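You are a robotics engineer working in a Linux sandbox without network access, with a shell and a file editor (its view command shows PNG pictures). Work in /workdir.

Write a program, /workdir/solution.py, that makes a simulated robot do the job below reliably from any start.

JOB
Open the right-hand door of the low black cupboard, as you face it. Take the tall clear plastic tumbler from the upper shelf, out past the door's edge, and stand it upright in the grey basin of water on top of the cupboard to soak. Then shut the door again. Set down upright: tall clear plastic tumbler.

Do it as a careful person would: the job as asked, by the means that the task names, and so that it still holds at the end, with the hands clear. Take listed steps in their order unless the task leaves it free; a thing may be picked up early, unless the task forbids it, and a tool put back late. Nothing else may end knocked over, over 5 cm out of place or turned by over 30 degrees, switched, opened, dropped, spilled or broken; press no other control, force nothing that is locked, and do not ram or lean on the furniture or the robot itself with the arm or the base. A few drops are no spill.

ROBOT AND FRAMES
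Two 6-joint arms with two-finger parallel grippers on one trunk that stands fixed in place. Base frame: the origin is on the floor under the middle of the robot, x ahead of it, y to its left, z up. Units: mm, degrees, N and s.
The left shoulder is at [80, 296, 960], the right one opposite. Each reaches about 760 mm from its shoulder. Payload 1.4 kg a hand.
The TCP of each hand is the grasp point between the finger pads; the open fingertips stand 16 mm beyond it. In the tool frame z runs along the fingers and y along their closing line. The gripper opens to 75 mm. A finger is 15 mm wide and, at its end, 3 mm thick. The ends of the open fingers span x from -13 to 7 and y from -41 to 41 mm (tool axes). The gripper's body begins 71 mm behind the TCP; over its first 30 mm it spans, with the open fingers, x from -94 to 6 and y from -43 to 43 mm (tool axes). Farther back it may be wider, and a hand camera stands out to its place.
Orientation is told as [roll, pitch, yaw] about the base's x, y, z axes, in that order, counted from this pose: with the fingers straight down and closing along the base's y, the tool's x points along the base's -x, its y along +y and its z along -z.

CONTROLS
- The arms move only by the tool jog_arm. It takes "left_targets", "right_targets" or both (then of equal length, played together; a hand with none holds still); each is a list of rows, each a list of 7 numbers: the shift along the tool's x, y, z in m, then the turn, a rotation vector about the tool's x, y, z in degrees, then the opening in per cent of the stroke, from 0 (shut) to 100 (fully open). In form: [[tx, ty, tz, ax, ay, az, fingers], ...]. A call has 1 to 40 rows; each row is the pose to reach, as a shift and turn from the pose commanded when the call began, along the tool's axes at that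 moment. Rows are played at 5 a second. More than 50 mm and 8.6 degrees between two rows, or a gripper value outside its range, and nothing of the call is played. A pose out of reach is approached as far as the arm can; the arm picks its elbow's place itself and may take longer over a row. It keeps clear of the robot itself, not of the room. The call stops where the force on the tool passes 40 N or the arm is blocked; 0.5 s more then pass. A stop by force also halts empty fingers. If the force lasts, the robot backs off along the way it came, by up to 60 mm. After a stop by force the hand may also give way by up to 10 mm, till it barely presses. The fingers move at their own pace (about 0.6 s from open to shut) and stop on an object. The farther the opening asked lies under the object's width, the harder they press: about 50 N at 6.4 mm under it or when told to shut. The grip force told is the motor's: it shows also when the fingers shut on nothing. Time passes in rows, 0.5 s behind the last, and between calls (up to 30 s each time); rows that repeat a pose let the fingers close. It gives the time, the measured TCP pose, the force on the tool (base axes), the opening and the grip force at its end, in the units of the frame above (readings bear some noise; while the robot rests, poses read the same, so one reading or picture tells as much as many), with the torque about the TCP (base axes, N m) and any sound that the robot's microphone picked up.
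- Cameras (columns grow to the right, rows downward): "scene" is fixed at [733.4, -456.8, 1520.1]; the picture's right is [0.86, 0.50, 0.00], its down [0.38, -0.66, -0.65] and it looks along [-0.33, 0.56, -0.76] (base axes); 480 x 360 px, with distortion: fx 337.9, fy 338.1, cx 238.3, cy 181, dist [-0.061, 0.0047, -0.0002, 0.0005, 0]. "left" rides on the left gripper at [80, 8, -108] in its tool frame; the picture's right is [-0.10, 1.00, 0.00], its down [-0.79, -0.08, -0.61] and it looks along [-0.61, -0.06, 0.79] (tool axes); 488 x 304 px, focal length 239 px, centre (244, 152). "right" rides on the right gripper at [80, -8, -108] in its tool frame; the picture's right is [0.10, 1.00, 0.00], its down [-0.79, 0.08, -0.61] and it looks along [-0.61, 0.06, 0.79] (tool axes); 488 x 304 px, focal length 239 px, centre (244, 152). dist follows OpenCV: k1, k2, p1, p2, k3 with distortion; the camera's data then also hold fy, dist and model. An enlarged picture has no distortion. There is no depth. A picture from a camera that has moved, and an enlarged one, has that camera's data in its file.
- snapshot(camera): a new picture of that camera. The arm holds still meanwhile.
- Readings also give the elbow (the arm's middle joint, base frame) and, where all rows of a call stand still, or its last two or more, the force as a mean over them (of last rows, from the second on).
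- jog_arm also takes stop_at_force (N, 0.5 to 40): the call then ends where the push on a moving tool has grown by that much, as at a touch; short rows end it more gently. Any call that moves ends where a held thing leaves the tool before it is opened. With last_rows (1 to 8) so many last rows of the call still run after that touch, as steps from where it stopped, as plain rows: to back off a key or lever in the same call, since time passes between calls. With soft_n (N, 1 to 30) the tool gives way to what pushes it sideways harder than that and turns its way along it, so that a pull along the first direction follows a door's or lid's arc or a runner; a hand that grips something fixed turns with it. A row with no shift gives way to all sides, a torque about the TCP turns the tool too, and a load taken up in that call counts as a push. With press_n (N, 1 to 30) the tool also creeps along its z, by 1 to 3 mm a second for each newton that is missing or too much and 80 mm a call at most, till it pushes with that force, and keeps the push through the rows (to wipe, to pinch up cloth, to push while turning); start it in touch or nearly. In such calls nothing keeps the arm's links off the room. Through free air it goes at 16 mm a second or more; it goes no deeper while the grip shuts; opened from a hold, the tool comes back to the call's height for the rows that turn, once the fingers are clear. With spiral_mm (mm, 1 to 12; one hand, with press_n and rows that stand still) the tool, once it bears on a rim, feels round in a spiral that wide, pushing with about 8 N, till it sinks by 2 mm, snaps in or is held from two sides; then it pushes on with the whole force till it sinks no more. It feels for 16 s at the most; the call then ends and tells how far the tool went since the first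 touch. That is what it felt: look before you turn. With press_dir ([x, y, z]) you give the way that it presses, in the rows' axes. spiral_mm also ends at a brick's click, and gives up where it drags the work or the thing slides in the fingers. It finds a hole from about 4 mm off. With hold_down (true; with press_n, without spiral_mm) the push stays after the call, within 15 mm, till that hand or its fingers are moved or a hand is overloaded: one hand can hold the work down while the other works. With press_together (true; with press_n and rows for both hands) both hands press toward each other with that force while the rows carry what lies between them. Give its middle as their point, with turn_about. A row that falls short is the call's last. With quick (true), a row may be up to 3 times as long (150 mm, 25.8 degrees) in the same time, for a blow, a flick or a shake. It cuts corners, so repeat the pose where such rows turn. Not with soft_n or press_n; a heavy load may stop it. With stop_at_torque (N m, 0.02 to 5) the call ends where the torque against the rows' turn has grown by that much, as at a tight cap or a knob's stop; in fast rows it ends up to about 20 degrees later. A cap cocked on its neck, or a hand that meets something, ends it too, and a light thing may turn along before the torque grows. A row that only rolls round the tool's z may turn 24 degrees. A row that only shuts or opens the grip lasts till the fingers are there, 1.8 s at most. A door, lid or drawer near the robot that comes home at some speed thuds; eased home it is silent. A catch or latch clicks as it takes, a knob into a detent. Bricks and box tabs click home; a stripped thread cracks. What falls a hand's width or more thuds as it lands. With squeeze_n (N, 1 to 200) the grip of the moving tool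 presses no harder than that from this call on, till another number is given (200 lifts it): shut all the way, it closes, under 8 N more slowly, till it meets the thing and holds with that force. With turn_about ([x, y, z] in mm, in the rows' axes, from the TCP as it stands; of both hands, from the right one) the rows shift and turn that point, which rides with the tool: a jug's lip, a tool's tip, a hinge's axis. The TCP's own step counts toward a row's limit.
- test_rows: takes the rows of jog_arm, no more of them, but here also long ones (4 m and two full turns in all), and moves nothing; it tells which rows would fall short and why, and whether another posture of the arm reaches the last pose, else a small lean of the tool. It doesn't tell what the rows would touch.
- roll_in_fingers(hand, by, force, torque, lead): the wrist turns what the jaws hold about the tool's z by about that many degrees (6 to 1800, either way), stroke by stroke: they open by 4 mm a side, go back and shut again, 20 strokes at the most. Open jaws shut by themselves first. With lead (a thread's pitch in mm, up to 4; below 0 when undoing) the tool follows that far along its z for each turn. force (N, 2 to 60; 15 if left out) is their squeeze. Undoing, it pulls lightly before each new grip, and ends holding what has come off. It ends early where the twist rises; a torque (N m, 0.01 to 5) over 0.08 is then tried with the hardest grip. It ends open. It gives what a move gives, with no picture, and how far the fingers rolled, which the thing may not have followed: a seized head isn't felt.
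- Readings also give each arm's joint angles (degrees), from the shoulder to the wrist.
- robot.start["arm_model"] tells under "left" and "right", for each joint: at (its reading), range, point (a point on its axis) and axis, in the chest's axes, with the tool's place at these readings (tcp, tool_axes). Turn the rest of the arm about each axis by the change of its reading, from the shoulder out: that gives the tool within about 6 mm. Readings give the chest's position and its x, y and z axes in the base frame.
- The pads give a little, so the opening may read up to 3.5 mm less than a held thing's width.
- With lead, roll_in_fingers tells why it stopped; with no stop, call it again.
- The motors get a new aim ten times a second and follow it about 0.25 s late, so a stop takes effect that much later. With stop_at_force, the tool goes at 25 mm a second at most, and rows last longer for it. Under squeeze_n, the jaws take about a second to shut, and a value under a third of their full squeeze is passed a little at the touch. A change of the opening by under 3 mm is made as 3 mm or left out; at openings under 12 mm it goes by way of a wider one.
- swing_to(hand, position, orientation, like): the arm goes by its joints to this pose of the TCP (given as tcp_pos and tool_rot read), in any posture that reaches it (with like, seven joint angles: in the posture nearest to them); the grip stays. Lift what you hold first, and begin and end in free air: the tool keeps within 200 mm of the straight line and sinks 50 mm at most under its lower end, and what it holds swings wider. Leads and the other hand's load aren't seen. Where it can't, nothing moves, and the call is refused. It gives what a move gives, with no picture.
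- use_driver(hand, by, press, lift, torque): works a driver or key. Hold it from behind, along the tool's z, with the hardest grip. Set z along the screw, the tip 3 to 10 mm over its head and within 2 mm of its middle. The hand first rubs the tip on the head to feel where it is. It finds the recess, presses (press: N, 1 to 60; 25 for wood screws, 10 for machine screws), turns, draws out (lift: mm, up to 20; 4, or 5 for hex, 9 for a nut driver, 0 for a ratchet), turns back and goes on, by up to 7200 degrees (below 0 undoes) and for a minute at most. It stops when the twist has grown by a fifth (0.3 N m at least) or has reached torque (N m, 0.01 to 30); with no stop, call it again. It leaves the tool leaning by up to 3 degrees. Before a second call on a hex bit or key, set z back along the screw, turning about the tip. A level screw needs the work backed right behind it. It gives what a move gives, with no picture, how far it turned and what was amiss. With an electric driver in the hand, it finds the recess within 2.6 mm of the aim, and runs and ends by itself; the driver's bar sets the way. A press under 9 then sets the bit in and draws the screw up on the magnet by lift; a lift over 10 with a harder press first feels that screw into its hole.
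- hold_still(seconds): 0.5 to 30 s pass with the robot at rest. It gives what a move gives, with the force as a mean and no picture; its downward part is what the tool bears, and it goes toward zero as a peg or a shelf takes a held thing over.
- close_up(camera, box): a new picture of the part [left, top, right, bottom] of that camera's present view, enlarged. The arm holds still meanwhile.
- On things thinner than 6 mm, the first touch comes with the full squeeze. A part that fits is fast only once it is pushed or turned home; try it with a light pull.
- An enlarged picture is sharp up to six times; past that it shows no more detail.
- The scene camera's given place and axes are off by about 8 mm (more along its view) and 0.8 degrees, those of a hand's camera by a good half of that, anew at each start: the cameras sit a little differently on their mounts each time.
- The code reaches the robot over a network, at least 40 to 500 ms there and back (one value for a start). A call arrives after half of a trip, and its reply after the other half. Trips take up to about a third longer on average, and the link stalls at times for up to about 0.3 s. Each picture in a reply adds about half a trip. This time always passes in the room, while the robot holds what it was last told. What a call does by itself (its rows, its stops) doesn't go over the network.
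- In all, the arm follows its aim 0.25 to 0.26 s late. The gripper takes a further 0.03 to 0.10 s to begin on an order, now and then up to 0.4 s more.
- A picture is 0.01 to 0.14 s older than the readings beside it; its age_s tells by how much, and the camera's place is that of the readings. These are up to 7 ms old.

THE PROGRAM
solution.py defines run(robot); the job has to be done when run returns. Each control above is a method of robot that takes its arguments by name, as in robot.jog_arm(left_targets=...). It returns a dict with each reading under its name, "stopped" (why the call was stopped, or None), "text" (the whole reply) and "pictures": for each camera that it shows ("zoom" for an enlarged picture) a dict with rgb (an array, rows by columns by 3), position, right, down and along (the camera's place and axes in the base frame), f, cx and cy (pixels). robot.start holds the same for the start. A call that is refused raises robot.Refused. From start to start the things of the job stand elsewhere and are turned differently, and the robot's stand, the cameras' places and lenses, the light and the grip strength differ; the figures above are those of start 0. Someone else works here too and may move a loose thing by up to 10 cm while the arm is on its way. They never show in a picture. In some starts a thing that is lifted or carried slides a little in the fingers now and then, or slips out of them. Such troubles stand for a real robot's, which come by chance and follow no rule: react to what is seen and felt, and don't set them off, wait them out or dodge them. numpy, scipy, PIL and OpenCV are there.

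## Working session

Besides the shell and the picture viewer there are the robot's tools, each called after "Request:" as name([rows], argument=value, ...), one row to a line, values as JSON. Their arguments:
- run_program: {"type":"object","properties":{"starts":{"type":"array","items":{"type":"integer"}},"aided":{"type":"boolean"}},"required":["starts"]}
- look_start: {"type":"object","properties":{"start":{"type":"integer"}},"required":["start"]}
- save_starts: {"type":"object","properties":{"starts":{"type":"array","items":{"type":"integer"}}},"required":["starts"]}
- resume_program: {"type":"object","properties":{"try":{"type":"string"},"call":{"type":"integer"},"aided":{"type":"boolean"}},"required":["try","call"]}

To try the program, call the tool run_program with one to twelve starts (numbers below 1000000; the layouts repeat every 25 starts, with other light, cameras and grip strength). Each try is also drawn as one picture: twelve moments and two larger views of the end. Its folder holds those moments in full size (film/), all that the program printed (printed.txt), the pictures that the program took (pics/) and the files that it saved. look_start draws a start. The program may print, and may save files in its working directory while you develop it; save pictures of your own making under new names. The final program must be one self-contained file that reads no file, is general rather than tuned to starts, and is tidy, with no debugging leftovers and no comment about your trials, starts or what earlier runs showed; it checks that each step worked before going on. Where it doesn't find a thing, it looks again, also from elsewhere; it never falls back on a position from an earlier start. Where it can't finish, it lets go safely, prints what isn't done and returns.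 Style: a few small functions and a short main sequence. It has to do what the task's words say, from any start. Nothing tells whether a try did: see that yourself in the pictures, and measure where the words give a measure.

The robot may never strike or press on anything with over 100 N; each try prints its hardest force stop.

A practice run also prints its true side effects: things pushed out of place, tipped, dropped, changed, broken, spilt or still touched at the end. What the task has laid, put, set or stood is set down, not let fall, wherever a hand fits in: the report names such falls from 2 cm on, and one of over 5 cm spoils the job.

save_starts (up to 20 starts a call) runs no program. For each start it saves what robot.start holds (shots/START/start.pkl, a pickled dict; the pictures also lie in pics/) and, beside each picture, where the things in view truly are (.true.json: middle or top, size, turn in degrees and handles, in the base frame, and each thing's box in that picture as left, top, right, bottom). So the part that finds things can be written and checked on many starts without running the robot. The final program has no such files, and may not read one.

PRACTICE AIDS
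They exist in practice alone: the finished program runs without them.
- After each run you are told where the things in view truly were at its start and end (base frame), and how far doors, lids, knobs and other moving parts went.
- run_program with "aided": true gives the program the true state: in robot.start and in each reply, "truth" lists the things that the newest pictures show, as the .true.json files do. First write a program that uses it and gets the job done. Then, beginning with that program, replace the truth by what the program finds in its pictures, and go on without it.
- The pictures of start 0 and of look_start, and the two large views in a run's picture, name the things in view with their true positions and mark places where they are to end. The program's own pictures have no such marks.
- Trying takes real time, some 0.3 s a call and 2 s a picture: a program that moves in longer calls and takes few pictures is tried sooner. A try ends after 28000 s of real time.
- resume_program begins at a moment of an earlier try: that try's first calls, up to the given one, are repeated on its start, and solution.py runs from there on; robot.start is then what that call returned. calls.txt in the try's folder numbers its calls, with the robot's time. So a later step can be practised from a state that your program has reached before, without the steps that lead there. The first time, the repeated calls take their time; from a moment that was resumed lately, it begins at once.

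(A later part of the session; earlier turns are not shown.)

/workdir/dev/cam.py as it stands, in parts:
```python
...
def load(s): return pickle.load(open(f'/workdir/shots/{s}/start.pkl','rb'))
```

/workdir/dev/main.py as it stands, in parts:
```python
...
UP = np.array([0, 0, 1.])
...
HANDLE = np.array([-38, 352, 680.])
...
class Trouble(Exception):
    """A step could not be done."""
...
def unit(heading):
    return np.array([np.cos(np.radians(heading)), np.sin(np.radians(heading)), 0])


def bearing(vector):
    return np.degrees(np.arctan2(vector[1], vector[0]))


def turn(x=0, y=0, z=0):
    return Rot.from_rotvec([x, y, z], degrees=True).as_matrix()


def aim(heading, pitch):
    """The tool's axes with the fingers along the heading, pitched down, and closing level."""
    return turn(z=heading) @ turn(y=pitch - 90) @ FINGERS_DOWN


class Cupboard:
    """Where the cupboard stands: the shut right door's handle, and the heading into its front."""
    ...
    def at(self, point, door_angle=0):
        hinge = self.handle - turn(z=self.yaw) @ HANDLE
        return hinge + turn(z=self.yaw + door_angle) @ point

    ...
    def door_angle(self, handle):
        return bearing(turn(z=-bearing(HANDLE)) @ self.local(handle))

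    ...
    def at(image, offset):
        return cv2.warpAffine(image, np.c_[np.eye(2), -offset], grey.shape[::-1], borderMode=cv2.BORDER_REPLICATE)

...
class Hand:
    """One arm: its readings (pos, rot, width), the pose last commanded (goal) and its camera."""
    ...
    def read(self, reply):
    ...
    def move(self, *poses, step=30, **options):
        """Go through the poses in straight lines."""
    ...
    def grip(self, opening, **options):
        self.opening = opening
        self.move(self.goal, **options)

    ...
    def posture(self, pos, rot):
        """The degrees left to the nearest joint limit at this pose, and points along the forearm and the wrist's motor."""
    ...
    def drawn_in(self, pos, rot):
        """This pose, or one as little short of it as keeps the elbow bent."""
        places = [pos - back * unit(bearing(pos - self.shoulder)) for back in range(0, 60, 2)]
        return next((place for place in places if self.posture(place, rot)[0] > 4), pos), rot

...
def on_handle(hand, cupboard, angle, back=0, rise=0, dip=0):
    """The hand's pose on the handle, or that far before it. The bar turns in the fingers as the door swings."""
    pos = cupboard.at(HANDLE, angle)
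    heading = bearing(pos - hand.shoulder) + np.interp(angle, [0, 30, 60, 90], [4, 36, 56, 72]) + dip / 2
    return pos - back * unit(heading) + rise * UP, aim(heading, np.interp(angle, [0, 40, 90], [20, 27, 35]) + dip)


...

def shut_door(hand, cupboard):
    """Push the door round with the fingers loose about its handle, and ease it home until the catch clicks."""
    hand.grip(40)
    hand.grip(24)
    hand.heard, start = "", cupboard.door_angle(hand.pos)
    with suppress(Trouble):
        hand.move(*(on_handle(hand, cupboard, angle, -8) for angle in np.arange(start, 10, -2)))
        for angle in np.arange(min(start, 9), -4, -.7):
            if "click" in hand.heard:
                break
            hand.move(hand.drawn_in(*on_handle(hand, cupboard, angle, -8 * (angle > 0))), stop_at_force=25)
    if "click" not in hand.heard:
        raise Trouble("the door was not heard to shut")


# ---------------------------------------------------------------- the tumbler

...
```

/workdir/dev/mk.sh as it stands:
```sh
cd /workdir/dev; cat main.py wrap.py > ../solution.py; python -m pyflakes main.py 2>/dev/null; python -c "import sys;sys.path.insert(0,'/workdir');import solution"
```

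Request:
run_program(starts=[35,41,58,57], aided=true)

```text
start 35: the program ran to its end; ended at 110 s after 78 calls; force stops 0; side effects: none; picture: runs/019_start35/film.png
truly, at the start (base frame, mm): right black cupboard door middle [499.0, 189.0, 441.0], turned to 0.0 degrees (shut 0.0, open 108.0); water basin top [696.0, 236.0, 804.0], turned 168.0 degrees; carton front flap middle [397.0, 466.0, 998.0], turned to -0.0 degrees (shut 0.0, open 200.0); carton right flap middle [467.0, 434.0, 994.0], turned to -0.0 degrees (shut 0.0, open 200.0); spares carton middle [431.0, 488.0, 896.0], turned -57.0 degrees; carton back flap middle [465.0, 510.0, 998.0], turned to -0.0 degrees (shut 0.0, open 200.0); water basin middle [696.0, 236.0, 829.0], turned 168.0 degrees
truly, at the end (base frame, mm): right black cupboard door middle [481.0, -88.0, 441.0], turned to 87.9 degrees (shut 0.0, open 108.0); tall tumbler middle [706.0, 233.0, 874.0], turned -77.0 degrees; water basin top [696.0, 236.0, 804.0], turned 168.0 degrees; carton front flap middle [397.0, 466.0, 998.0], turned to -0.0 degrees (shut 0.0, open 200.0); carton right flap middle [467.0, 434.0, 994.0], turned to -0.0 degrees (shut 0.0, open 200.0); carton back flap middle [465.0, 510.0, 998.0], turned to -0.0 degrees (shut 0.0, open 200.0); spares carton middle [431.0, 488.0, 896.0], turned -57.0 degrees
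truly, parts that move: right black cupboard door turns from 0 (shut) to 108 (open) degrees: 0 at the start, 0 to 87.9 on the way, 87.9 at the end; carton front flap turns from 0 (shut) to 200 (open) degrees: -0 at the start, -0 to -0 on the way, -0 at the end; carton right flap turns from 0 (shut) to 200 (open) degrees: -0 at the start, -0 to -0 on the way, -0 at the end; carton back flap turns from 0 (shut) to 200 (open) degrees: -0 at the start, -0 to -0 on the way, -0 at the end; left black cupboard door turns from 0 (shut) to 108 (open) degrees: 0 at the start, 0 to 0 on the way, 0 at the end
Not done: shutting the door (the door was not heard to shut)

start 41: the program ran to its end; ended at 129 s after 84 calls; force stops 0; side effects: none; picture: runs/019_start41/film.png
truly, at the start (base frame, mm): right black cupboard door middle [498.0, 259.0, 441.0], turned to 0.0 degrees (shut 0.0, open 108.0); water basin top [610.0, 298.0, 804.0], turned -4.0 degrees; carton right flap middle [467.0, 504.0, 994.0], turned to -0.0 degrees (shut 0.0, open 200.0); carton front flap middle [397.0, 537.0, 998.0], turned to -0.0 degrees (shut 0.0, open 200.0); water basin middle [610.0, 298.0, 829.0], turned -4.0 degrees; spares carton middle [431.0, 559.0, 896.0], turned -57.0 degrees; carton back flap middle [465.0, 581.0, 998.0], turned to -0.0 degrees (shut 0.0, open 200.0)
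truly, at the end (base frame, mm): right black cupboard door middle [498.0, 259.0, 441.0], turned to 0.0 degrees (shut 0.0, open 108.0); tall tumbler middle [620.0, 299.0, 874.0], turned -41.0 degrees; water basin top [610.0, 298.0, 804.0], turned -4.0 degrees; carton right flap middle [467.0, 504.0, 994.0], turned to -0.0 degrees (shut 0.0, open 200.0); carton front flap middle [397.0, 537.0, 998.0], turned to -0.0 degrees (shut 0.0, open 200.0); water basin middle [610.0, 298.0, 829.0], turned -4.0 degrees; carton back flap middle [465.0, 581.0, 998.0], turned to -0.0 degrees (shut 0.0, open 200.0); spares carton middle [431.0, 559.0, 896.0], turned -57.0 degrees; left black cupboard door middle [217.0, 541.0, 441.0], turned to 0.0 degrees (shut 0.0, open 108.0)
truly, parts that move: right black cupboard door turns from 0 (shut) to 108 (open) degrees: 0 at the start, 0 to 88.6 on the way, 0 at the end; carton right flap turns from 0 (shut) to 200 (open) degrees: -0 at the start, -0 to -0 on the way, -0 at the end; carton front flap turns from 0 (shut) to 200 (open) degrees: -0 at the start, -0 to -0 on the way, -0 at the end; carton back flap turns from 0 (shut) to 200 (open) degrees: -0 at the start, -0 to -0 on the way, -0 at the end; left black cupboard door turns from 0 (shut) to 108 (open) degrees: 0 at the start, 0 to 0 on the way, 0 at the end

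start 58: the program ran to its end; ended at 136 s after 83 calls; force stops 0; side effects: none; picture: runs/019_start58/film.png
truly, at the start (base frame, mm): right black cupboard door middle [463.0, 224.0, 441.0], turned to 0.0 degrees (shut 0.0, open 108.0); water basin top [584.0, 351.0, 804.0], turned 68.0 degrees; carton right flap middle [431.0, 469.0, 994.0], turned to -0.0 degrees (shut 0.0, open 200.0); carton front flap middle [362.0, 501.0, 998.0], turned to -0.0 degrees (shut 0.0, open 200.0); spares carton middle [396.0, 523.0, 896.0], turned -57.0 degrees; carton back flap middle [430.0, 545.0, 998.0], turned to -0.0 degrees (shut 0.0, open 200.0); water basin middle [584.0, 351.0, 829.0], turned 68.0 degrees
truly, at the end (base frame, mm): right black cupboard door middle [463.0, 224.0, 441.0], turned to 0.0 degrees (shut 0.0, open 108.0); tall tumbler middle [591.0, 346.0, 874.0], turned 94.0 degrees; water basin top [584.0, 351.0, 804.0], turned 68.0 degrees; carton right flap middle [431.0, 469.0, 994.0], turned to -0.0 degrees (shut 0.0, open 200.0); carton front flap middle [362.0, 501.0, 998.0], turned to -0.0 degrees (shut 0.0, open 200.0); carton back flap middle [430.0, 545.0, 998.0], turned to -0.0 degrees (shut 0.0, open 200.0); spares carton middle [396.0, 523.0, 896.0], turned -57.0 degrees; water basin middle [584.0, 351.0, 829.0], turned 68.0 degrees; left black cupboard door middle [181.0, 506.0, 441.0], turned to 0.0 degrees (shut 0.0, open 108.0)
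truly, parts that move: right black cupboard door turns from 0 (shut) to 108 (open) degrees: 0 at the start, 0 to 88.7 on the way, 0 at the end; carton right flap turns from 0 (shut) to 200 (open) degrees: -0 at the start, -0 to -0 on the way, -0 at the end; carton front flap turns from 0 (shut) to 200 (open) degrees: -0 at the start, -0 to -0 on the way, -0 at the end; carton back flap turns from 0 (shut) to 200 (open) degrees: -0 at the start, -0 to -0 on the way, -0 at the end; left black cupboard door turns from 0 (shut) to 108 (open) degrees: 0 at the start, 0 to 0 on the way, 0 at the end

start 57: the program ran to its end; ended at 121 s after 82 calls; force stops 0; side effects: none; picture: runs/019_start57/film.png
truly, at the start (base frame, mm): right black cupboard door middle [499.0, 189.0, 441.0], turned to 0.0 degrees (shut 0.0, open 108.0); water basin top [628.0, 238.0, 804.0], turned -126.0 degrees; carton front flap middle [397.0, 466.0, 998.0], turned to -0.0 degrees (shut 0.0, open 200.0); carton right flap middle [467.0, 434.0, 994.0], turned to -0.0 degrees (shut 0.0, open 200.0); spares carton middle [431.0, 488.0, 896.0], turned -57.0 degrees; carton back flap middle [465.0, 510.0, 998.0], turned to -0.0 degrees (shut 0.0, open 200.0); water basin middle [628.0, 238.0, 829.0], turned -126.0 degrees
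truly, at the end (base frame, mm): right black cupboard door middle [498.0, 189.0, 441.0], turned to 0.0 degrees (shut 0.0, open 108.0); tall tumbler middle [638.0, 233.0, 874.0], turned -81.0 degrees; water basin top [628.0, 238.0, 804.0], turned -126.0 degrees; carton front flap middle [397.0, 466.0, 998.0], turned to -0.0 degrees (shut 0.0, open 200.0); carton right flap middle [467.0, 434.0, 994.0], turned to -0.0 degrees (shut 0.0, open 200.0); carton back flap middle [465.0, 510.0, 998.0], turned to -0.0 degrees (shut 0.0, open 200.0); spares carton middle [431.0, 488.0, 896.0], turned -57.0 degrees; water basin middle [628.0, 238.0, 829.0], turned -126.0 degrees; left black cupboard door middle [217.0, 470.0, 441.0], turned to -0.0 degrees (shut 0.0, open 108.0)
truly, parts that move: right black cupboard door turns from 0 (shut) to 108 (open) degrees: 0 at the start, 0 to 89.2 on the way, 0 at the end; carton front flap turns from 0 (shut) to 200 (open) degrees: -0 at the start, -0 to -0 on the way, -0 at the end; carton right flap turns from 0 (shut) to 200 (open) degrees: -0 at the start, -0 to -0 on the way, -0 at the end; carton back flap turns from 0 (shut) to 200 (open) degrees: -0 at the start, -0 to -0 on the way, -0 at the end; left black cupboard door turns from 0 (shut) to 108 (open) degrees: 0 at the start, 0 to 0 on the way, -0 at the end
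```

```bash
cd /workdir; python dev/rep.py '019*'; grep -E "pull_door|shut_door|leave|grip_handle" runs/019_start35/notes.txt | cut -c1-250; grep -E "shut_door" runs/019_start57/notes.txt | cut -c1-200
```

```text
019_start35 find_cD:72 calibrF:83,87 grip_hD:76,65 find_bB:76,59 find_tT:52 close_T:65,76,73,71,66 held_tT:52,41 check_B:83 check_T:38
       plan [72.3 20. 5. ] local [ 60. 347. 451.] hinge [626. 53. 0.] yaw 45.3
       76 shut_door t106 r [ 398. -226. 673.] hd 86 pt 36 err [ 84. -449. -7.] 15 F [ 0. -1. 0.] w 16.4 STOP stopped in row 1 (right hand): the held thing left the tool; the commanded pose is now the measured one 
      tumbler [(28, [425.0, 339.0, 519.0])]
      width 56.8..56.8 stems [112, 111] tilts [[0.0, -1.0], [2.0, -0.0]]
      shut calls 3 click at []
      PRINTED Not done: shutting the door (the door was not heard to shut)
019_start41 find_cD:74 calibrF:88,87 grip_hD:77,66 find_bB:78,64 find_tT:36,50 close_T:47,67,64,61,55 held_tT:54,48 check_B:80 check_T:40
       plan [36.3 20. 0. ] local [ 80. 107. 451.] hinge [626. 125. 0.] yaw 45.3
      tumbler [(28, [607.0, 257.0, 519.0])]
      width 56.3..56.3 stems [111, 111] tilts [[1.0, -1.0], [1.0, -1.0]]
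      shut calls 7 click at [6]
019_start57 find_cD:77 calibrF:85,89 grip_hD:79,65 find_bB:80,63 find_tT:55 close_T:58,74,74,74,68 held_tT:52,47 check_B:83 check_T:40
       plan [77.5 20. 5. ] local [ 59. 369. 450.] hinge [638. 37. 0.] yaw 44.5
      tumbler [(28, [423.0, 340.0, 519.0])]
      width 55.3..56.2 stems [107, 107] tilts [[-2.0, 1.0], [-1.0, 2.0]]
      shut calls 7 click at [6]
019_start58 find_cD:69 calibrF:82,84 grip_hD:77,61 find_bB:76,78 find_tT:51 close_T:63,64,62,60,53 held_tT:53,43 check_B:79 check_T:42
       plan [66.3 12. 0. ] local [104. 353. 452.] hinge [596. 93. 0.] yaw 45.3
       74 shut_door t117 r [ 370. -185. 668.] hd 93 pt 34 err [ -7. -2. -12.] 7 F [ 0. -0. -0.] w 29.8 ["right hand out of reach, approached as far as the arm can: row 1 (row 1: the arm can't take that pose from this posture; 
      tumbler [(28, [425.0, 407.0, 519.0])]
      width 55.9..55.9 stems [112, 113] tilts [[-1.0, 0.0], [-1.0, 2.0]]
      shut calls 8 click at [7]
  4 grip_handle    t6 r [300. 104. 743.] hd 74 pt 35 err [-1. -4.  3.] 0 F [-1. -3.  4.] w 75.0  
    fit grip_handle ['DOORS'] q 0.76 [342.6 262.8   3.7  43.8  -3.6   1.2] -guess [-0.  9.  4.]
  7 grip_handle    t9 r [318. 192. 690.] hd 70 pt 26 err [ 1. -0.  3.] 0 F [-2. -6.  5.] w 75.0  
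    fit grip_handle ['DOORS'] q 0.65 [344.7 266.3   8.2  44.3  -3.    0.6] -guess [2. 4. 8.]
  9 grip_handle    t11 r [332. 232. 679.] hd 67 pt 20 err [ 2. -2.  2.] 0 F [-1. -0.  1.] w 45.0  
 10 grip_handle    t12 r [331. 233. 679.] hd 67 pt 20 err [ 1. -2.  3.] 0 F [-1. -3.  4.] w 45.0  
 11 grip_handle    t13 r [346. 268. 684.] hd 67 pt 19 err [2. 0. 7.] 1 F [-4. -7.  6.] w 45.0  
 12 grip_handle    t15 r [345. 268. 683.] hd 67 pt 20 err [ 1. -0.  5.] 0 F [-1. -2.  2.] w 22.4  
 13 grip_handle    t16 r [348. 274. 681.] hd 67 pt 19 err [2. 1. 7.] 1 F [-2. -5.  4.] w 22.4  
 14 grip_handle    t17 r [350. 273. 681.] hd 67 pt 19 err [4. 1. 7.] 1 F [-2. -4.  4.] w 11.4  
 15 pull_door      t19 r [332. 246. 682.] hd 73 pt 20 err [5. 3. 1.] 2 F [ 2.  5. -4.] w 11.4  
 16 pull_door      t20 r [297. 181. 680.] hd 86 pt 22 err [3. 4. 0.] 1 F [ 2.  4. -6.] w 11.4  
 17 pull_door      t22 r [277. 107. 678.] hd 98 pt 25 err [ 1.  2. -2.] 1 F [ 0.  3. -4.] w 11.4  
 18 pull_door      t23 r [274.  32. 676.] hd 101 pt 28 err [ 1.  1. -4.] 1 F [ 1.  2. -5.] w 11.3  
 19 pull_door      t25 r [287. -42. 674.] hd 101 pt 30 err [ 1. -0. -6.] 1 F [ 0.  1. -6.] w 11.3  
 20 pull_door      t26 r [ 315. -112.  672.] hd 95 pt 33 err [ 2. -1. -8.] 2 F [-0.  3. -5.] w 11.1  
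 21 pull_door      t27 r [ 352. -170.  671.] hd 89 pt 34 err [-3.  2. -9.] 4 F [-3.  2. -8.] w 11.1  
 22 pull_door      t29 r [ 397. -222.  671.] hd 86 pt 35 err [-10.   2.  -9.] 6 F [-7. -2. -6.] w 12.6  
 74 shut_door      t104 r [ 399. -224.  672.] hd 85 pt 35 err [-8.  0. -8.] 1 F [-0.  0. -5.] w 30.6  
 75 shut_door      t106 r [ 398. -226.  674.] hd 86 pt 36 err [-10.  -2.  -6.] 1 F [-2. -1. -1.] w 17.6  
 76 shut_door      t106 r [ 398. -226.  673.] hd 86 pt 36 err [  84. -449.   -7.] 15 F [ 0. -1.  0.] w 16.4 STOP stopped in row 1 (right hand): the held thing left the tool; the commanded pose is now the measured one 
 77 leave_handle   t108 r [ 398. -226.  674.] hd 86 pt 36 err [-0.  0.  0.] 1 F [ 1. -1. -1.] w 33.4  
 78 leave_handle   t110 r [ 393. -322.  692.] hd 85 pt 36 err [3. 3. 4.] 1 F [-1.  3.  3.] w 33.4  
 74 shut_door      t105 r [ 410. -234.  682.] hd 83 pt 34 err [-3.  3.  2.] 1 F [-1. -1.  0.] w 30.1  
 75 shut_door      t106 r [ 411. -235.  681.] hd 82 pt 35 err [-2.  2.  1.] 1 F [-0. -0. -1.] w 18.5  
 76 shut_door      t115 r [328. 212. 684.] hd 78 pt 21 err [0. 1. 4.] 1 F [-3. -6.  6.] w 18.5  
 77 shut_door      t116 r [335. 224. 684.] hd 76 pt 21 err [1. 0. 4.] 0 F [-3. -6.  5.] w 18.5  
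 78 shut_door      t117 r [338. 228. 685.] hd 75 pt 21 err [1. 1. 5.] 1 F [-1. -3.  2.] w 18.5  
 79 shut_door      t117 r [341. 233. 685.] hd 74 pt 21 err [1. 2. 5.] 1 F [-2. -2.  3.] w 18.5  
 80 shut_door      t118 r [349. 237. 689.] hd 72 pt 20 err [8. 2. 9.] 2 F [-1. -4.  3.] w 18.5  ['heard: click']
```

View /workdir/runs/019_start35/film.png

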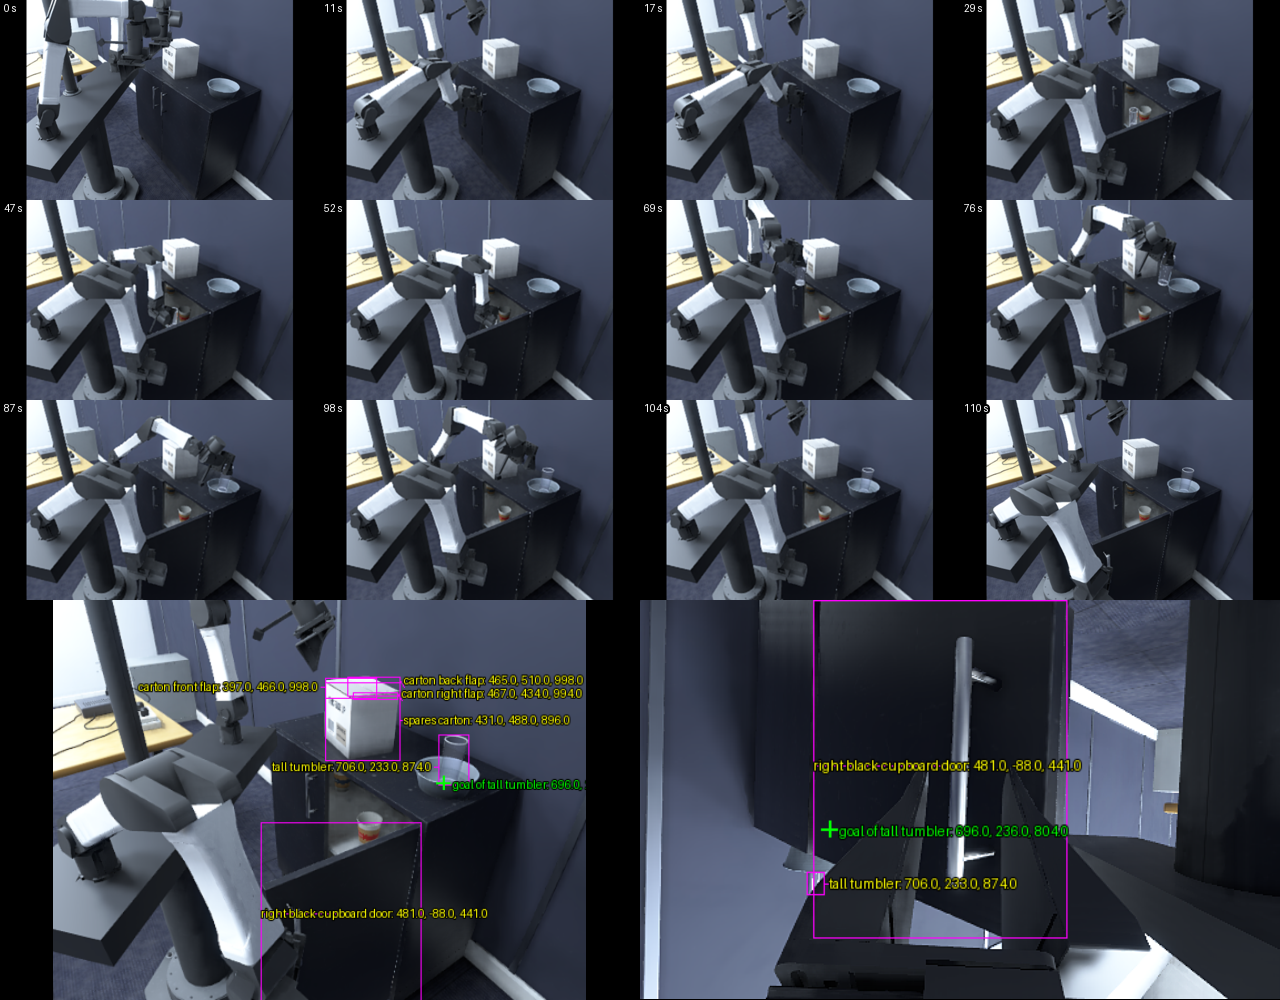

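```bash
cd /workdir; python - <<'E'
import pickle,glob,numpy as np
np.set_printoptions(suppress=True,precision=0,linewidth=200)
for r in sorted(glob.glob('runs/019*')+glob.glob('runs/018*')+glob.glob('runs/015*')):
    L=pickle.load(open(r+'/log.pkl','rb'))
    J=[o for k,o in L if k=='jog_arm']
    i=int(np.argmin([o['right_tcp_pos'][1] if o['right_gripper_width']<15 else 999 for o in J]))
    print(r[5:],np.array(J[i]['right_tcp_pos']),np.array(J[i]['right_joint angles']),np.array(J[i]['right_ft_force']),J[i]['right_gripper_width'],J[i]['right_torque'])
L=pickle.load(open('runs/019_start58/log.pkl','rb'))
for k,o in L:
    if k=='jog_arm' and 'out of reach' in o['text']: print([l for l in o['text'].split('\n') if 'out of' in l])
s=pickle.load(open(glob.glob('shots/0/start.pkl')[0],'rb'));print(s['arm_model']['right']['range'])
E
```

```text
015_start29 [ 469. -240.  673.] [ -6.  61.   0.  98.  19.  37. -86.] [-4. -1. -0.] 11.8 [-0.08, -0.12, 0.09]
015_start33 [ 374. -192.  670.] [ -0.  54.   0. 120.   8.  36. -97.] [-5. -3. -7.] 12.1 [1.28, -1.27, 0.28]
015_start35 [ 397. -243.  677.] [ -8.  54.   0. 116.  14.  37. -90.] [-3. -3.  2.] 10.7 [-0.08, -0.13, 0.08]
015_start39 [ 438. -207.  674.] [ -2.  58.   0. 105.  16.  36. -88.] [-4. -4.  3.] 12.0 [0.04, -0.46, 0.06]
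015_start40 [ 434. -267.  675.] [-12.  57.   0. 108.  15.  37. -87.] [0. 2. 0.] 11.8 [-0.11, 0.25, 0.06]
015_start41 [ 405. -174.  673.] [  3.  56.   0. 110.  14.  37. -90.] [ 0. -0.  1.] 11.6 [-0.03, 0.0, 0.0]
015_start44 [ 402. -226.  670.] [ -5.  55.   0. 116.  10.  37. -93.] [-1.  1.  1.] 12.6 [-0.02, -0.28, 0.4]
015_start49 [ 439. -206.  677.] [ -2.  58.   0. 104.  17.  36. -88.] [-3. -2.  1.] 12.0 [0.04, -0.2, 0.07]
018_start35 [ 396. -220.  671.] [ -6.  55.   0. 117.  10.  35. -98.] [-10.  -2.  -6.] 12.7 [1.14, -1.64, 0.74]
018_start39 [ 434. -193.  670.] [ -0.  59.   0. 106.  14.  36. -91.] [-7. -0. -3.] 11.9 [1.05, -1.0, 0.24]
018_start41 [ 399. -149.  668.] [  7.  57.   0. 111.  12.  36. -93.] [-6.  1. -5.] 11.6 [0.81, -0.64, 0.53]
018_start45 [ 546. -298.  676.] [-13.  70.   0.  75.  28.  35. -84.] [-13.   1.   3.] 12.5 [0.42, -0.79, 0.36]
019_start35 [ 399. -224.  671.] [ -6.  55.   0. 117.  10.  35. -97.] [-7. -3. -5.] 12.5 [0.89, -1.48, 0.69]
019_start41 [ 402. -151.  667.] [  7.  57.   0. 110.  12.  36. -93.] [-3.  0. -5.] 11.9 [0.35, -0.7, 0.56]
019_start57 [ 407. -228.  688.] [ -8.  54.   0. 115.  13.  31. -91.] [-4. -1.  2.] 12.1 [0.76, -0.31, 0.18]
019_start58 [ 371. -185.  669.] [   0.   55.    0.  120.    8.   35. -100.] [-7. -6. -2.] 11.8 [1.8, -1.75, 0.43]
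["right hand out of reach, approached as far as the arm can: row 1 (row 1: the arm can't take that pose from this posture; short by 0.0 mm and 7.0 degrees)"]
[[-148.0, 173.0], [-88.0, 118.0], [0.0, 0.0], [2.0, 175.0], [-88.0, 88.0], [2.0, 178.0], [-118.0, 118.0]]
```

```bash
cd /workdir/dev; cat > t30.py <<'E'
import pickle,numpy as np,main as M
np.set_printoptions(suppress=True,precision=0,linewidth=200)
class R: start=pickle.load(open('/workdir/shots/0/start.pkl','rb'))
h=M.Hand(R,'right')
lay=pickle.load(open('lay.pkl','rb'));print(type(lay),list(lay.items())[0] if isinstance(lay,dict) else lay[0])
E
python t30.py; sed -n 1,25p t27.py
```

```text
<class 'dict'> (0, {'h': [633.0, 41.0], 'b': [731.0, 311.0], 't': [482.0, 281.0, 519.0]})
import pickle,time
from main import *
from multiprocessing import Pool
np.set_printoptions(suppress=True,precision=0,linewidth=200)
class Rb: start=pickle.load(open('/workdir/shots/0/start.pkl','rb'))
H=Hand(Rb,'left');lay=pickle.load(open('lay.pkl','rb'))
def one(k):
    d=lay[k]
    if len(d)<3: return '%d ?'%k
    C=Cupboard(np.r_[d['h'],0]+turn(z=45)@HANDLE,45);t=np.r_[d['t'][:2],449,45,0,0];t0=time.time()
    try: g=plan_grip(H,C,t,np.r_[d['b'],800,0,0,0])
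    except Trouble: return '%d out of reach'%k
    out='%2d %s hinge %s %s %.0fs'%(k,C.local(t[:3])[:2],np.array(d['h']),np.array(g),time.time()-t0)
    for b in(125,75,45,4,-4):
        pos,rot=short_of(H,t,g,abs(b));pos=pos+(b<0)*LIFT*UP;P,R=H.body(pos,rot)
        out+=' | r%.0f f%.0f m%.0f h%.0f'%(H.posture(pos,rot)[0],*(min(C.clearance(P[a],R[a]),99) for a in(slice(12),slice(12,15),slice(15,None))))
    return out
with Pool(2) as p: print('\n'.join(p.map(one,sorted(lay))))
```

```bash
cd /workdir/dev; cat > t30.py <<'E'
import pickle,numpy as np
from main import *
np.set_printoptions(suppress=True,precision=0,linewidth=200)
class R: start=pickle.load(open('/workdir/shots/0/start.pkl','rb'))
h=Hand(R,'right')
lay=pickle.load(open('lay.pkl','rb'))
hs=sorted({tuple(np.round(np.array(d['h'])/5)*5) for d in lay.values()})
pts=np.array([[-94,s*43,z] for s in(1,-1) for z in(-71,-101)]+[[6,s*43,-71] for s in (1,-1)]+[[88,s*25-8,-108] for s in(1,-1)]+[[-90,s*33,-62] for s in(1,-1)]+[[x,s*12,16] for s in(1,-1) for x in(-13,7)])
for P,Hd in (([20,27,35],[4,36,56,72]),([20,24,27],[4,36,56,72]),([20,24,27],[4,38,58,75]),([20,22,24],[4,36,56,72])):
  print(P,Hd)
  for hg in hs:
    C=Cupboard(np.r_[hg,0]+turn(z=45)@HANDLE,45);o=[]
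    for a in (0,15,30,45,60,75,90):
        pos=C.at(HANDLE,a);hd=bearing(pos-h.shoulder)+np.interp(a,[0,30,60,90],Hd);rot=aim(hd,np.interp(a,[0,40,90],P))
        w=(pos+7*unit(hd)+pts@rot.T-C.at([0,0,0]))@turn(z=45+a)
        o.append('r%2.0f c%2.0f o%2.0f'%(h.posture(pos,rot)[0],-w[:10,0].max(),45+a-hd))
    print(np.array(hg),' | '.join(o))
E
python t30.py | awk 'NR%1==0' | cut -c1-130 | head -64
```

```text
[20, 27, 35] [4, 36, 56, 72]
[600.  75.] r33 c43 o-25 | r32 c37 o-27 | r32 c32 o-27 | r36 c34 o-17 | r30 c39 o-1 | r31 c22 o23 | r26 c 5 o46
[635.  40.] r38 c45 o-21 | r29 c40 o-23 | r29 c36 o-21 | r36 c38 o-10 | r30 c35 o 8 | r31 c17 o32 | r28 c 2 o53
[635. 110.] r11 c44 o-24 | r42 c38 o-26 | r41 c34 o-25 | r38 c35 o-15 | r32 c39 o-0 | r31 c23 o21 | r30 c 7 o42
[670.   5.] r37 c48 o-17 | r26 c43 o-17 | r27 c40 o-15 | r35 c43 o-2 | r31 c30 o17 | r31 c12 o40 | r31 c-0 o59
[670.  75.] r18 c46 o-20 | r39 c41 o-21 | r38 c37 o-20 | r37 c39 o-9 | r32 c35 o 8 | r31 c19 o29 | r31 c 4 o49
[705. -30.] r35 c51 o-12 | r24 c46 o-12 | r26 c44 o-9 | r36 c41 o 6 | r31 c25 o25 | r31 c 8 o46 | r33 c-2 o64
[705.  40.] r23 c49 o-16 | r36 c44 o-16 | r36 c40 o-14 | r37 c43 o-2 | r32 c31 o15 | r32 c15 o36 | r33 c 1 o54
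[775. -30.] r29 c54 o-7 | r34 c50 o-7 | r36 c47 o-3 | r37 c37 o11 | r33 c23 o29 | r32 c 8 o48 | r33 c-2 o64
[20, 24, 27] [4, 36, 56, 72]
[600.  75.] r33 c43 o-25 | r30 c39 o-27 | r28 c36 o-27 | r32 c40 o-17 | r25 c48 o-1 | r24 c34 o23 | r18 c17 o46
[635.  40.] r38 c45 o-21 | r27 c42 o-23 | r25 c40 o-21 | r31 c45 o-10 | r25 c44 o 8 | r24 c28 o32 | r22 c12 o53
[635. 110.] r11 c44 o-24 | r40 c40 o-26 | r36 c37 o-25 | r35 c41 o-15 | r27 c49 o-0 | r24 c35 o21 | r24 c19 o42
[670.   5.] r37 c48 o-17 | r24 c45 o-17 | r23 c44 o-15 | r30 c49 o-2 | r25 c39 o17 | r24 c23 o40 | r25 c 8 o59
[670.  75.] r18 c46 o-20 | r37 c43 o-21 | r34 c41 o-20 | r34 c45 o-9 | r27 c44 o 8 | r25 c30 o29 | r25 c15 o49
[705. -30.] r35 c51 o-12 | r22 c48 o-12 | r22 c48 o-9 | r31 c47 o 6 | r26 c34 o25 | r25 c18 o46 | r25 c 5 o64
[705.  40.] r23 c49 o-16 | r34 c46 o-16 | r32 c44 o-14 | r34 c49 o-2 | r27 c40 o15 | r25 c25 o36 | r25 c11 o54
[775. -30.] r29 c54 o-7 | r32 c52 o-7 | r31 c51 o-3 | r35 c44 o11 | r28 c32 o29 | r25 c16 o48 | r25 c 5 o64
[20, 24, 27] [4, 38, 58, 75]
[600.  75.] r33 c43 o-25 | r31 c38 o-28 | r30 c35 o-29 | r31 c39 o-19 | r24 c47 o-3 | r24 c35 o20 | r12 c19 o43
[635.  40.] r38 c45 o-21 | r27 c41 o-24 | r27 c39 o-23 | r31 c44 o-12 | r24 c45 o 6 | r24 c30 o29 | r15 c14 o50
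[635. 110.] r11 c44 o-24 | r41 c39 o-27 | r39 c36 o-27 | r33 c40 o-17 | r26 c48 o-2 | r24 c36 o19 | r18 c21 o39
[670.   5.] r37 c48 o-17 | r25 c44 o-18 | r26 c43 o-17 | r31 c48 o-4 | r25 c40 o15 | r24 c24 o37 | r19 c10 o56
[670.  75.] r18 c46 o-20 | r37 c42 o-22 | r36 c40 o-22 | r33 c44 o-11 | r26 c46 o 6 | r24 c31 o26 | r20 c17 o46
[705. -30.] r35 c51 o-12 | r23 c48 o-13 | r25 c47 o-11 | r31 c48 o 4 | r25 c35 o23 | r24 c19 o44 | r22 c 7 o61
[705.  40.] r23 c49 o-16 | r35 c45 o-17 | r34 c43 o-16 | r33 c48 o-4 | r26 c41 o13 | r24 c27 o33 | r23 c13 o51
[775. -30.] r29 c54 o-7 | r32 c51 o-8 | r34 c50 o-5 | r33 c45 o 9 | r27 c33 o27 | r25 c18 o45 | r25 c 7 o61
[20, 22, 24] [4, 36, 56, 72]
[600.  75.] r33 c43 o-25 | r29 c40 o-27 | r25 c39 o-27 | r28 c44 o-17 | r23 c53 o-1 | r21 c38 o23 | r15 c21 o46
[635.  40.] r38 c45 o-21 | r25 c43 o-23 | r22 c43 o-21 | r27 c49 o-10 | r23 c48 o 8 | r21 c33 o32 | r19 c16 o53
[635. 110.] r11 c44 o-24 | r39 c41 o-26 | r34 c40 o-25 | r33 c45 o-15 | r24 c53 o-0 | r22 c39 o21 | r21 c24 o42
[670.   5.] r37 c48 o-17 | r23 c46 o-17 | r20 c46 o-15 | r26 c53 o-2 | r23 c43 o17 | r22 c27 o40 | r22 c11 o59
[670.  75.] r18 c46 o-20 | r36 c44 o-21 | r31 c43 o-20 | r33 c49 o-9 | r24 c49 o 8 | r22 c34 o29 | r22 c19 o49
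[705. -30.] r35 c51 o-12 | r21 c50 o-12 | r19 c51 o-9 | r27 c51 o 6 | r23 c38 o25 | r22 c21 o46 | r22 c 8 o64
[705.  40.] r23 c49 o-16 | r33 c47 o-16 | r29 c47 o-14 | r33 c53 o-2 | r24 c44 o15 | r22 c30 o36 | r22 c14 o54
[775. -30.] r29 c54 o-7 | r31 c53 o-7 | r28 c54 o-3 | r33 c48 o11 | r25 c36 o29 | r23 c20 o48 | r22 c 8 o64
```

```bash
cd /workdir/dev; python - <<'E'
s=open('main.py').read()
s=s.replace('''    return pos - back * unit(heading) + rise * UP, aim(heading, np.interp(angle, [0, 40, 90], [20, 27, 35]) + dip)
''','''    heading += max(0, cupboard.yaw + angle - 45 - heading) / 2
    return pos - back * unit(heading) + rise * UP, aim(heading, np.interp(angle, [0, 40, 90], [20, 24, 26]) + dip)
''')
a=s.index('def shut_door');b=s.index('# ---------------------------------------------------------------- the tumbler')
s=s[:a]+'''def shut_door(hand, cupboard):
    """Push the door round with the fingers loose about its handle, and ease it home until the catch clicks."""
    hand.grip(24)
    hand.heard = ""
    for _ in range(3):
        with suppress(Trouble):
            hand.move(*(on_handle(hand, cupboard, a, -8) for a in np.arange(cupboard.door_angle(hand.pos), 10, -2)))
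    for angle in np.arange(min(cupboard.door_angle(hand.pos), 12), -4, -.7):
        if "click" in hand.heard:
            return
        hand.move(hand.drawn_in(*on_handle(hand, cupboard, angle, -8 * (angle > 0))), stop_at_force=25)
    raise Trouble("the catch was not heard")


'''+s[b:]
open('main.py','w').write(s)
E
cat > t30.py <<'E'
import pickle,numpy as np
from main import *
np.set_printoptions(suppress=True,precision=0,linewidth=200)
class R: start=pickle.load(open('/workdir/shots/0/start.pkl','rb'))
h=Hand(R,'right')
lay=pickle.load(open('lay.pkl','rb'))
hs=sorted({tuple(np.round(np.array(d['h'])/5)*5) for d in lay.values()})
pts=np.array([[-94,s*43,z] for s in(1,-1) for z in(-71,-101)]+[[6,s*43,-71] for s in (1,-1)]+[[88,s*25-8,-108] for s in(1,-1)]+[[-90,s*33,-62] for s in(1,-1)])
for hg in hs:
    C=Cupboard(np.r_[hg,0]+turn(z=45)@HANDLE,45);o=[]
    for a in (0,30,60,75,84,90):
        pos,rot=on_handle(h,C,a);hd=bearing(rot[:,2])
        w=(pos+7*unit(hd)+pts@rot.T-C.at([0,0,0]))@turn(z=45+a)
        o.append('r%2.0f c%2.0f o%2.0f'%(h.posture(pos,rot)[0],-w[:,0].max(),45+a-hd))
    print(np.array(hg),' | '.join(o))
E
python t30.py
```

```text
[600.  75.] r33 c43 o-25 | r28 c36 o-27 | r25 c49 o-1 | r23 c35 o23 | r21 c25 o37 | r16 c18 o45
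[635.  40.] r38 c45 o-21 | r25 c40 o-21 | r25 c45 o 8 | r23 c30 o32 | r24 c19 o45 | r13 c16 o49
[635. 110.] r11 c44 o-24 | r36 c37 o-25 | r26 c50 o-0 | r24 c36 o21 | r24 c27 o34 | r23 c21 o42
[670.   5.] r37 c48 o-17 | r23 c44 o-15 | r25 c40 o17 | r24 c24 o40 | r21 c17 o48 | r10 c14 o52
[670.  75.] r18 c46 o-20 | r34 c41 o-20 | r26 c45 o 8 | r24 c31 o29 | r24 c22 o41 | r22 c17 o47
[705. -30.] r35 c51 o-12 | r22 c48 o-9 | r25 c35 o25 | r24 c19 o46 | r18 c15 o51 | r 8 c12 o54
[705.  40.] r23 c49 o-16 | r32 c44 o-14 | r26 c41 o15 | r24 c26 o36 | r24 c18 o46 | r18 c15 o50
[775. -30.] r29 c54 o-7 | r31 c51 o-3 | r27 c32 o29 | r24 c18 o46 | r24 c14 o51 | r10 c12 o54
```

```bash
cd /workdir/dev; python - <<'E'
s=open('main.py').read()
a=s.index('    for angle in np.arange(min(cupboard.door_angle(hand.pos), 12)');b=s.index('# ---------------------------------------------------------------- the tumbler')
s=s[:a]+'''    angle = cupboard.door_angle(hand.pos)
    while "click" not in hand.heard:
        angle -= .7
        if angle < -4:
            raise Trouble("the catch was not heard")
        hand.move(hand.drawn_in(*on_handle(hand, cupboard, angle)), stop_at_force=25)


'''+s[b:]
open('main.py','w').write(s)
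E
sh mk.sh
```

```text
(no output)
```

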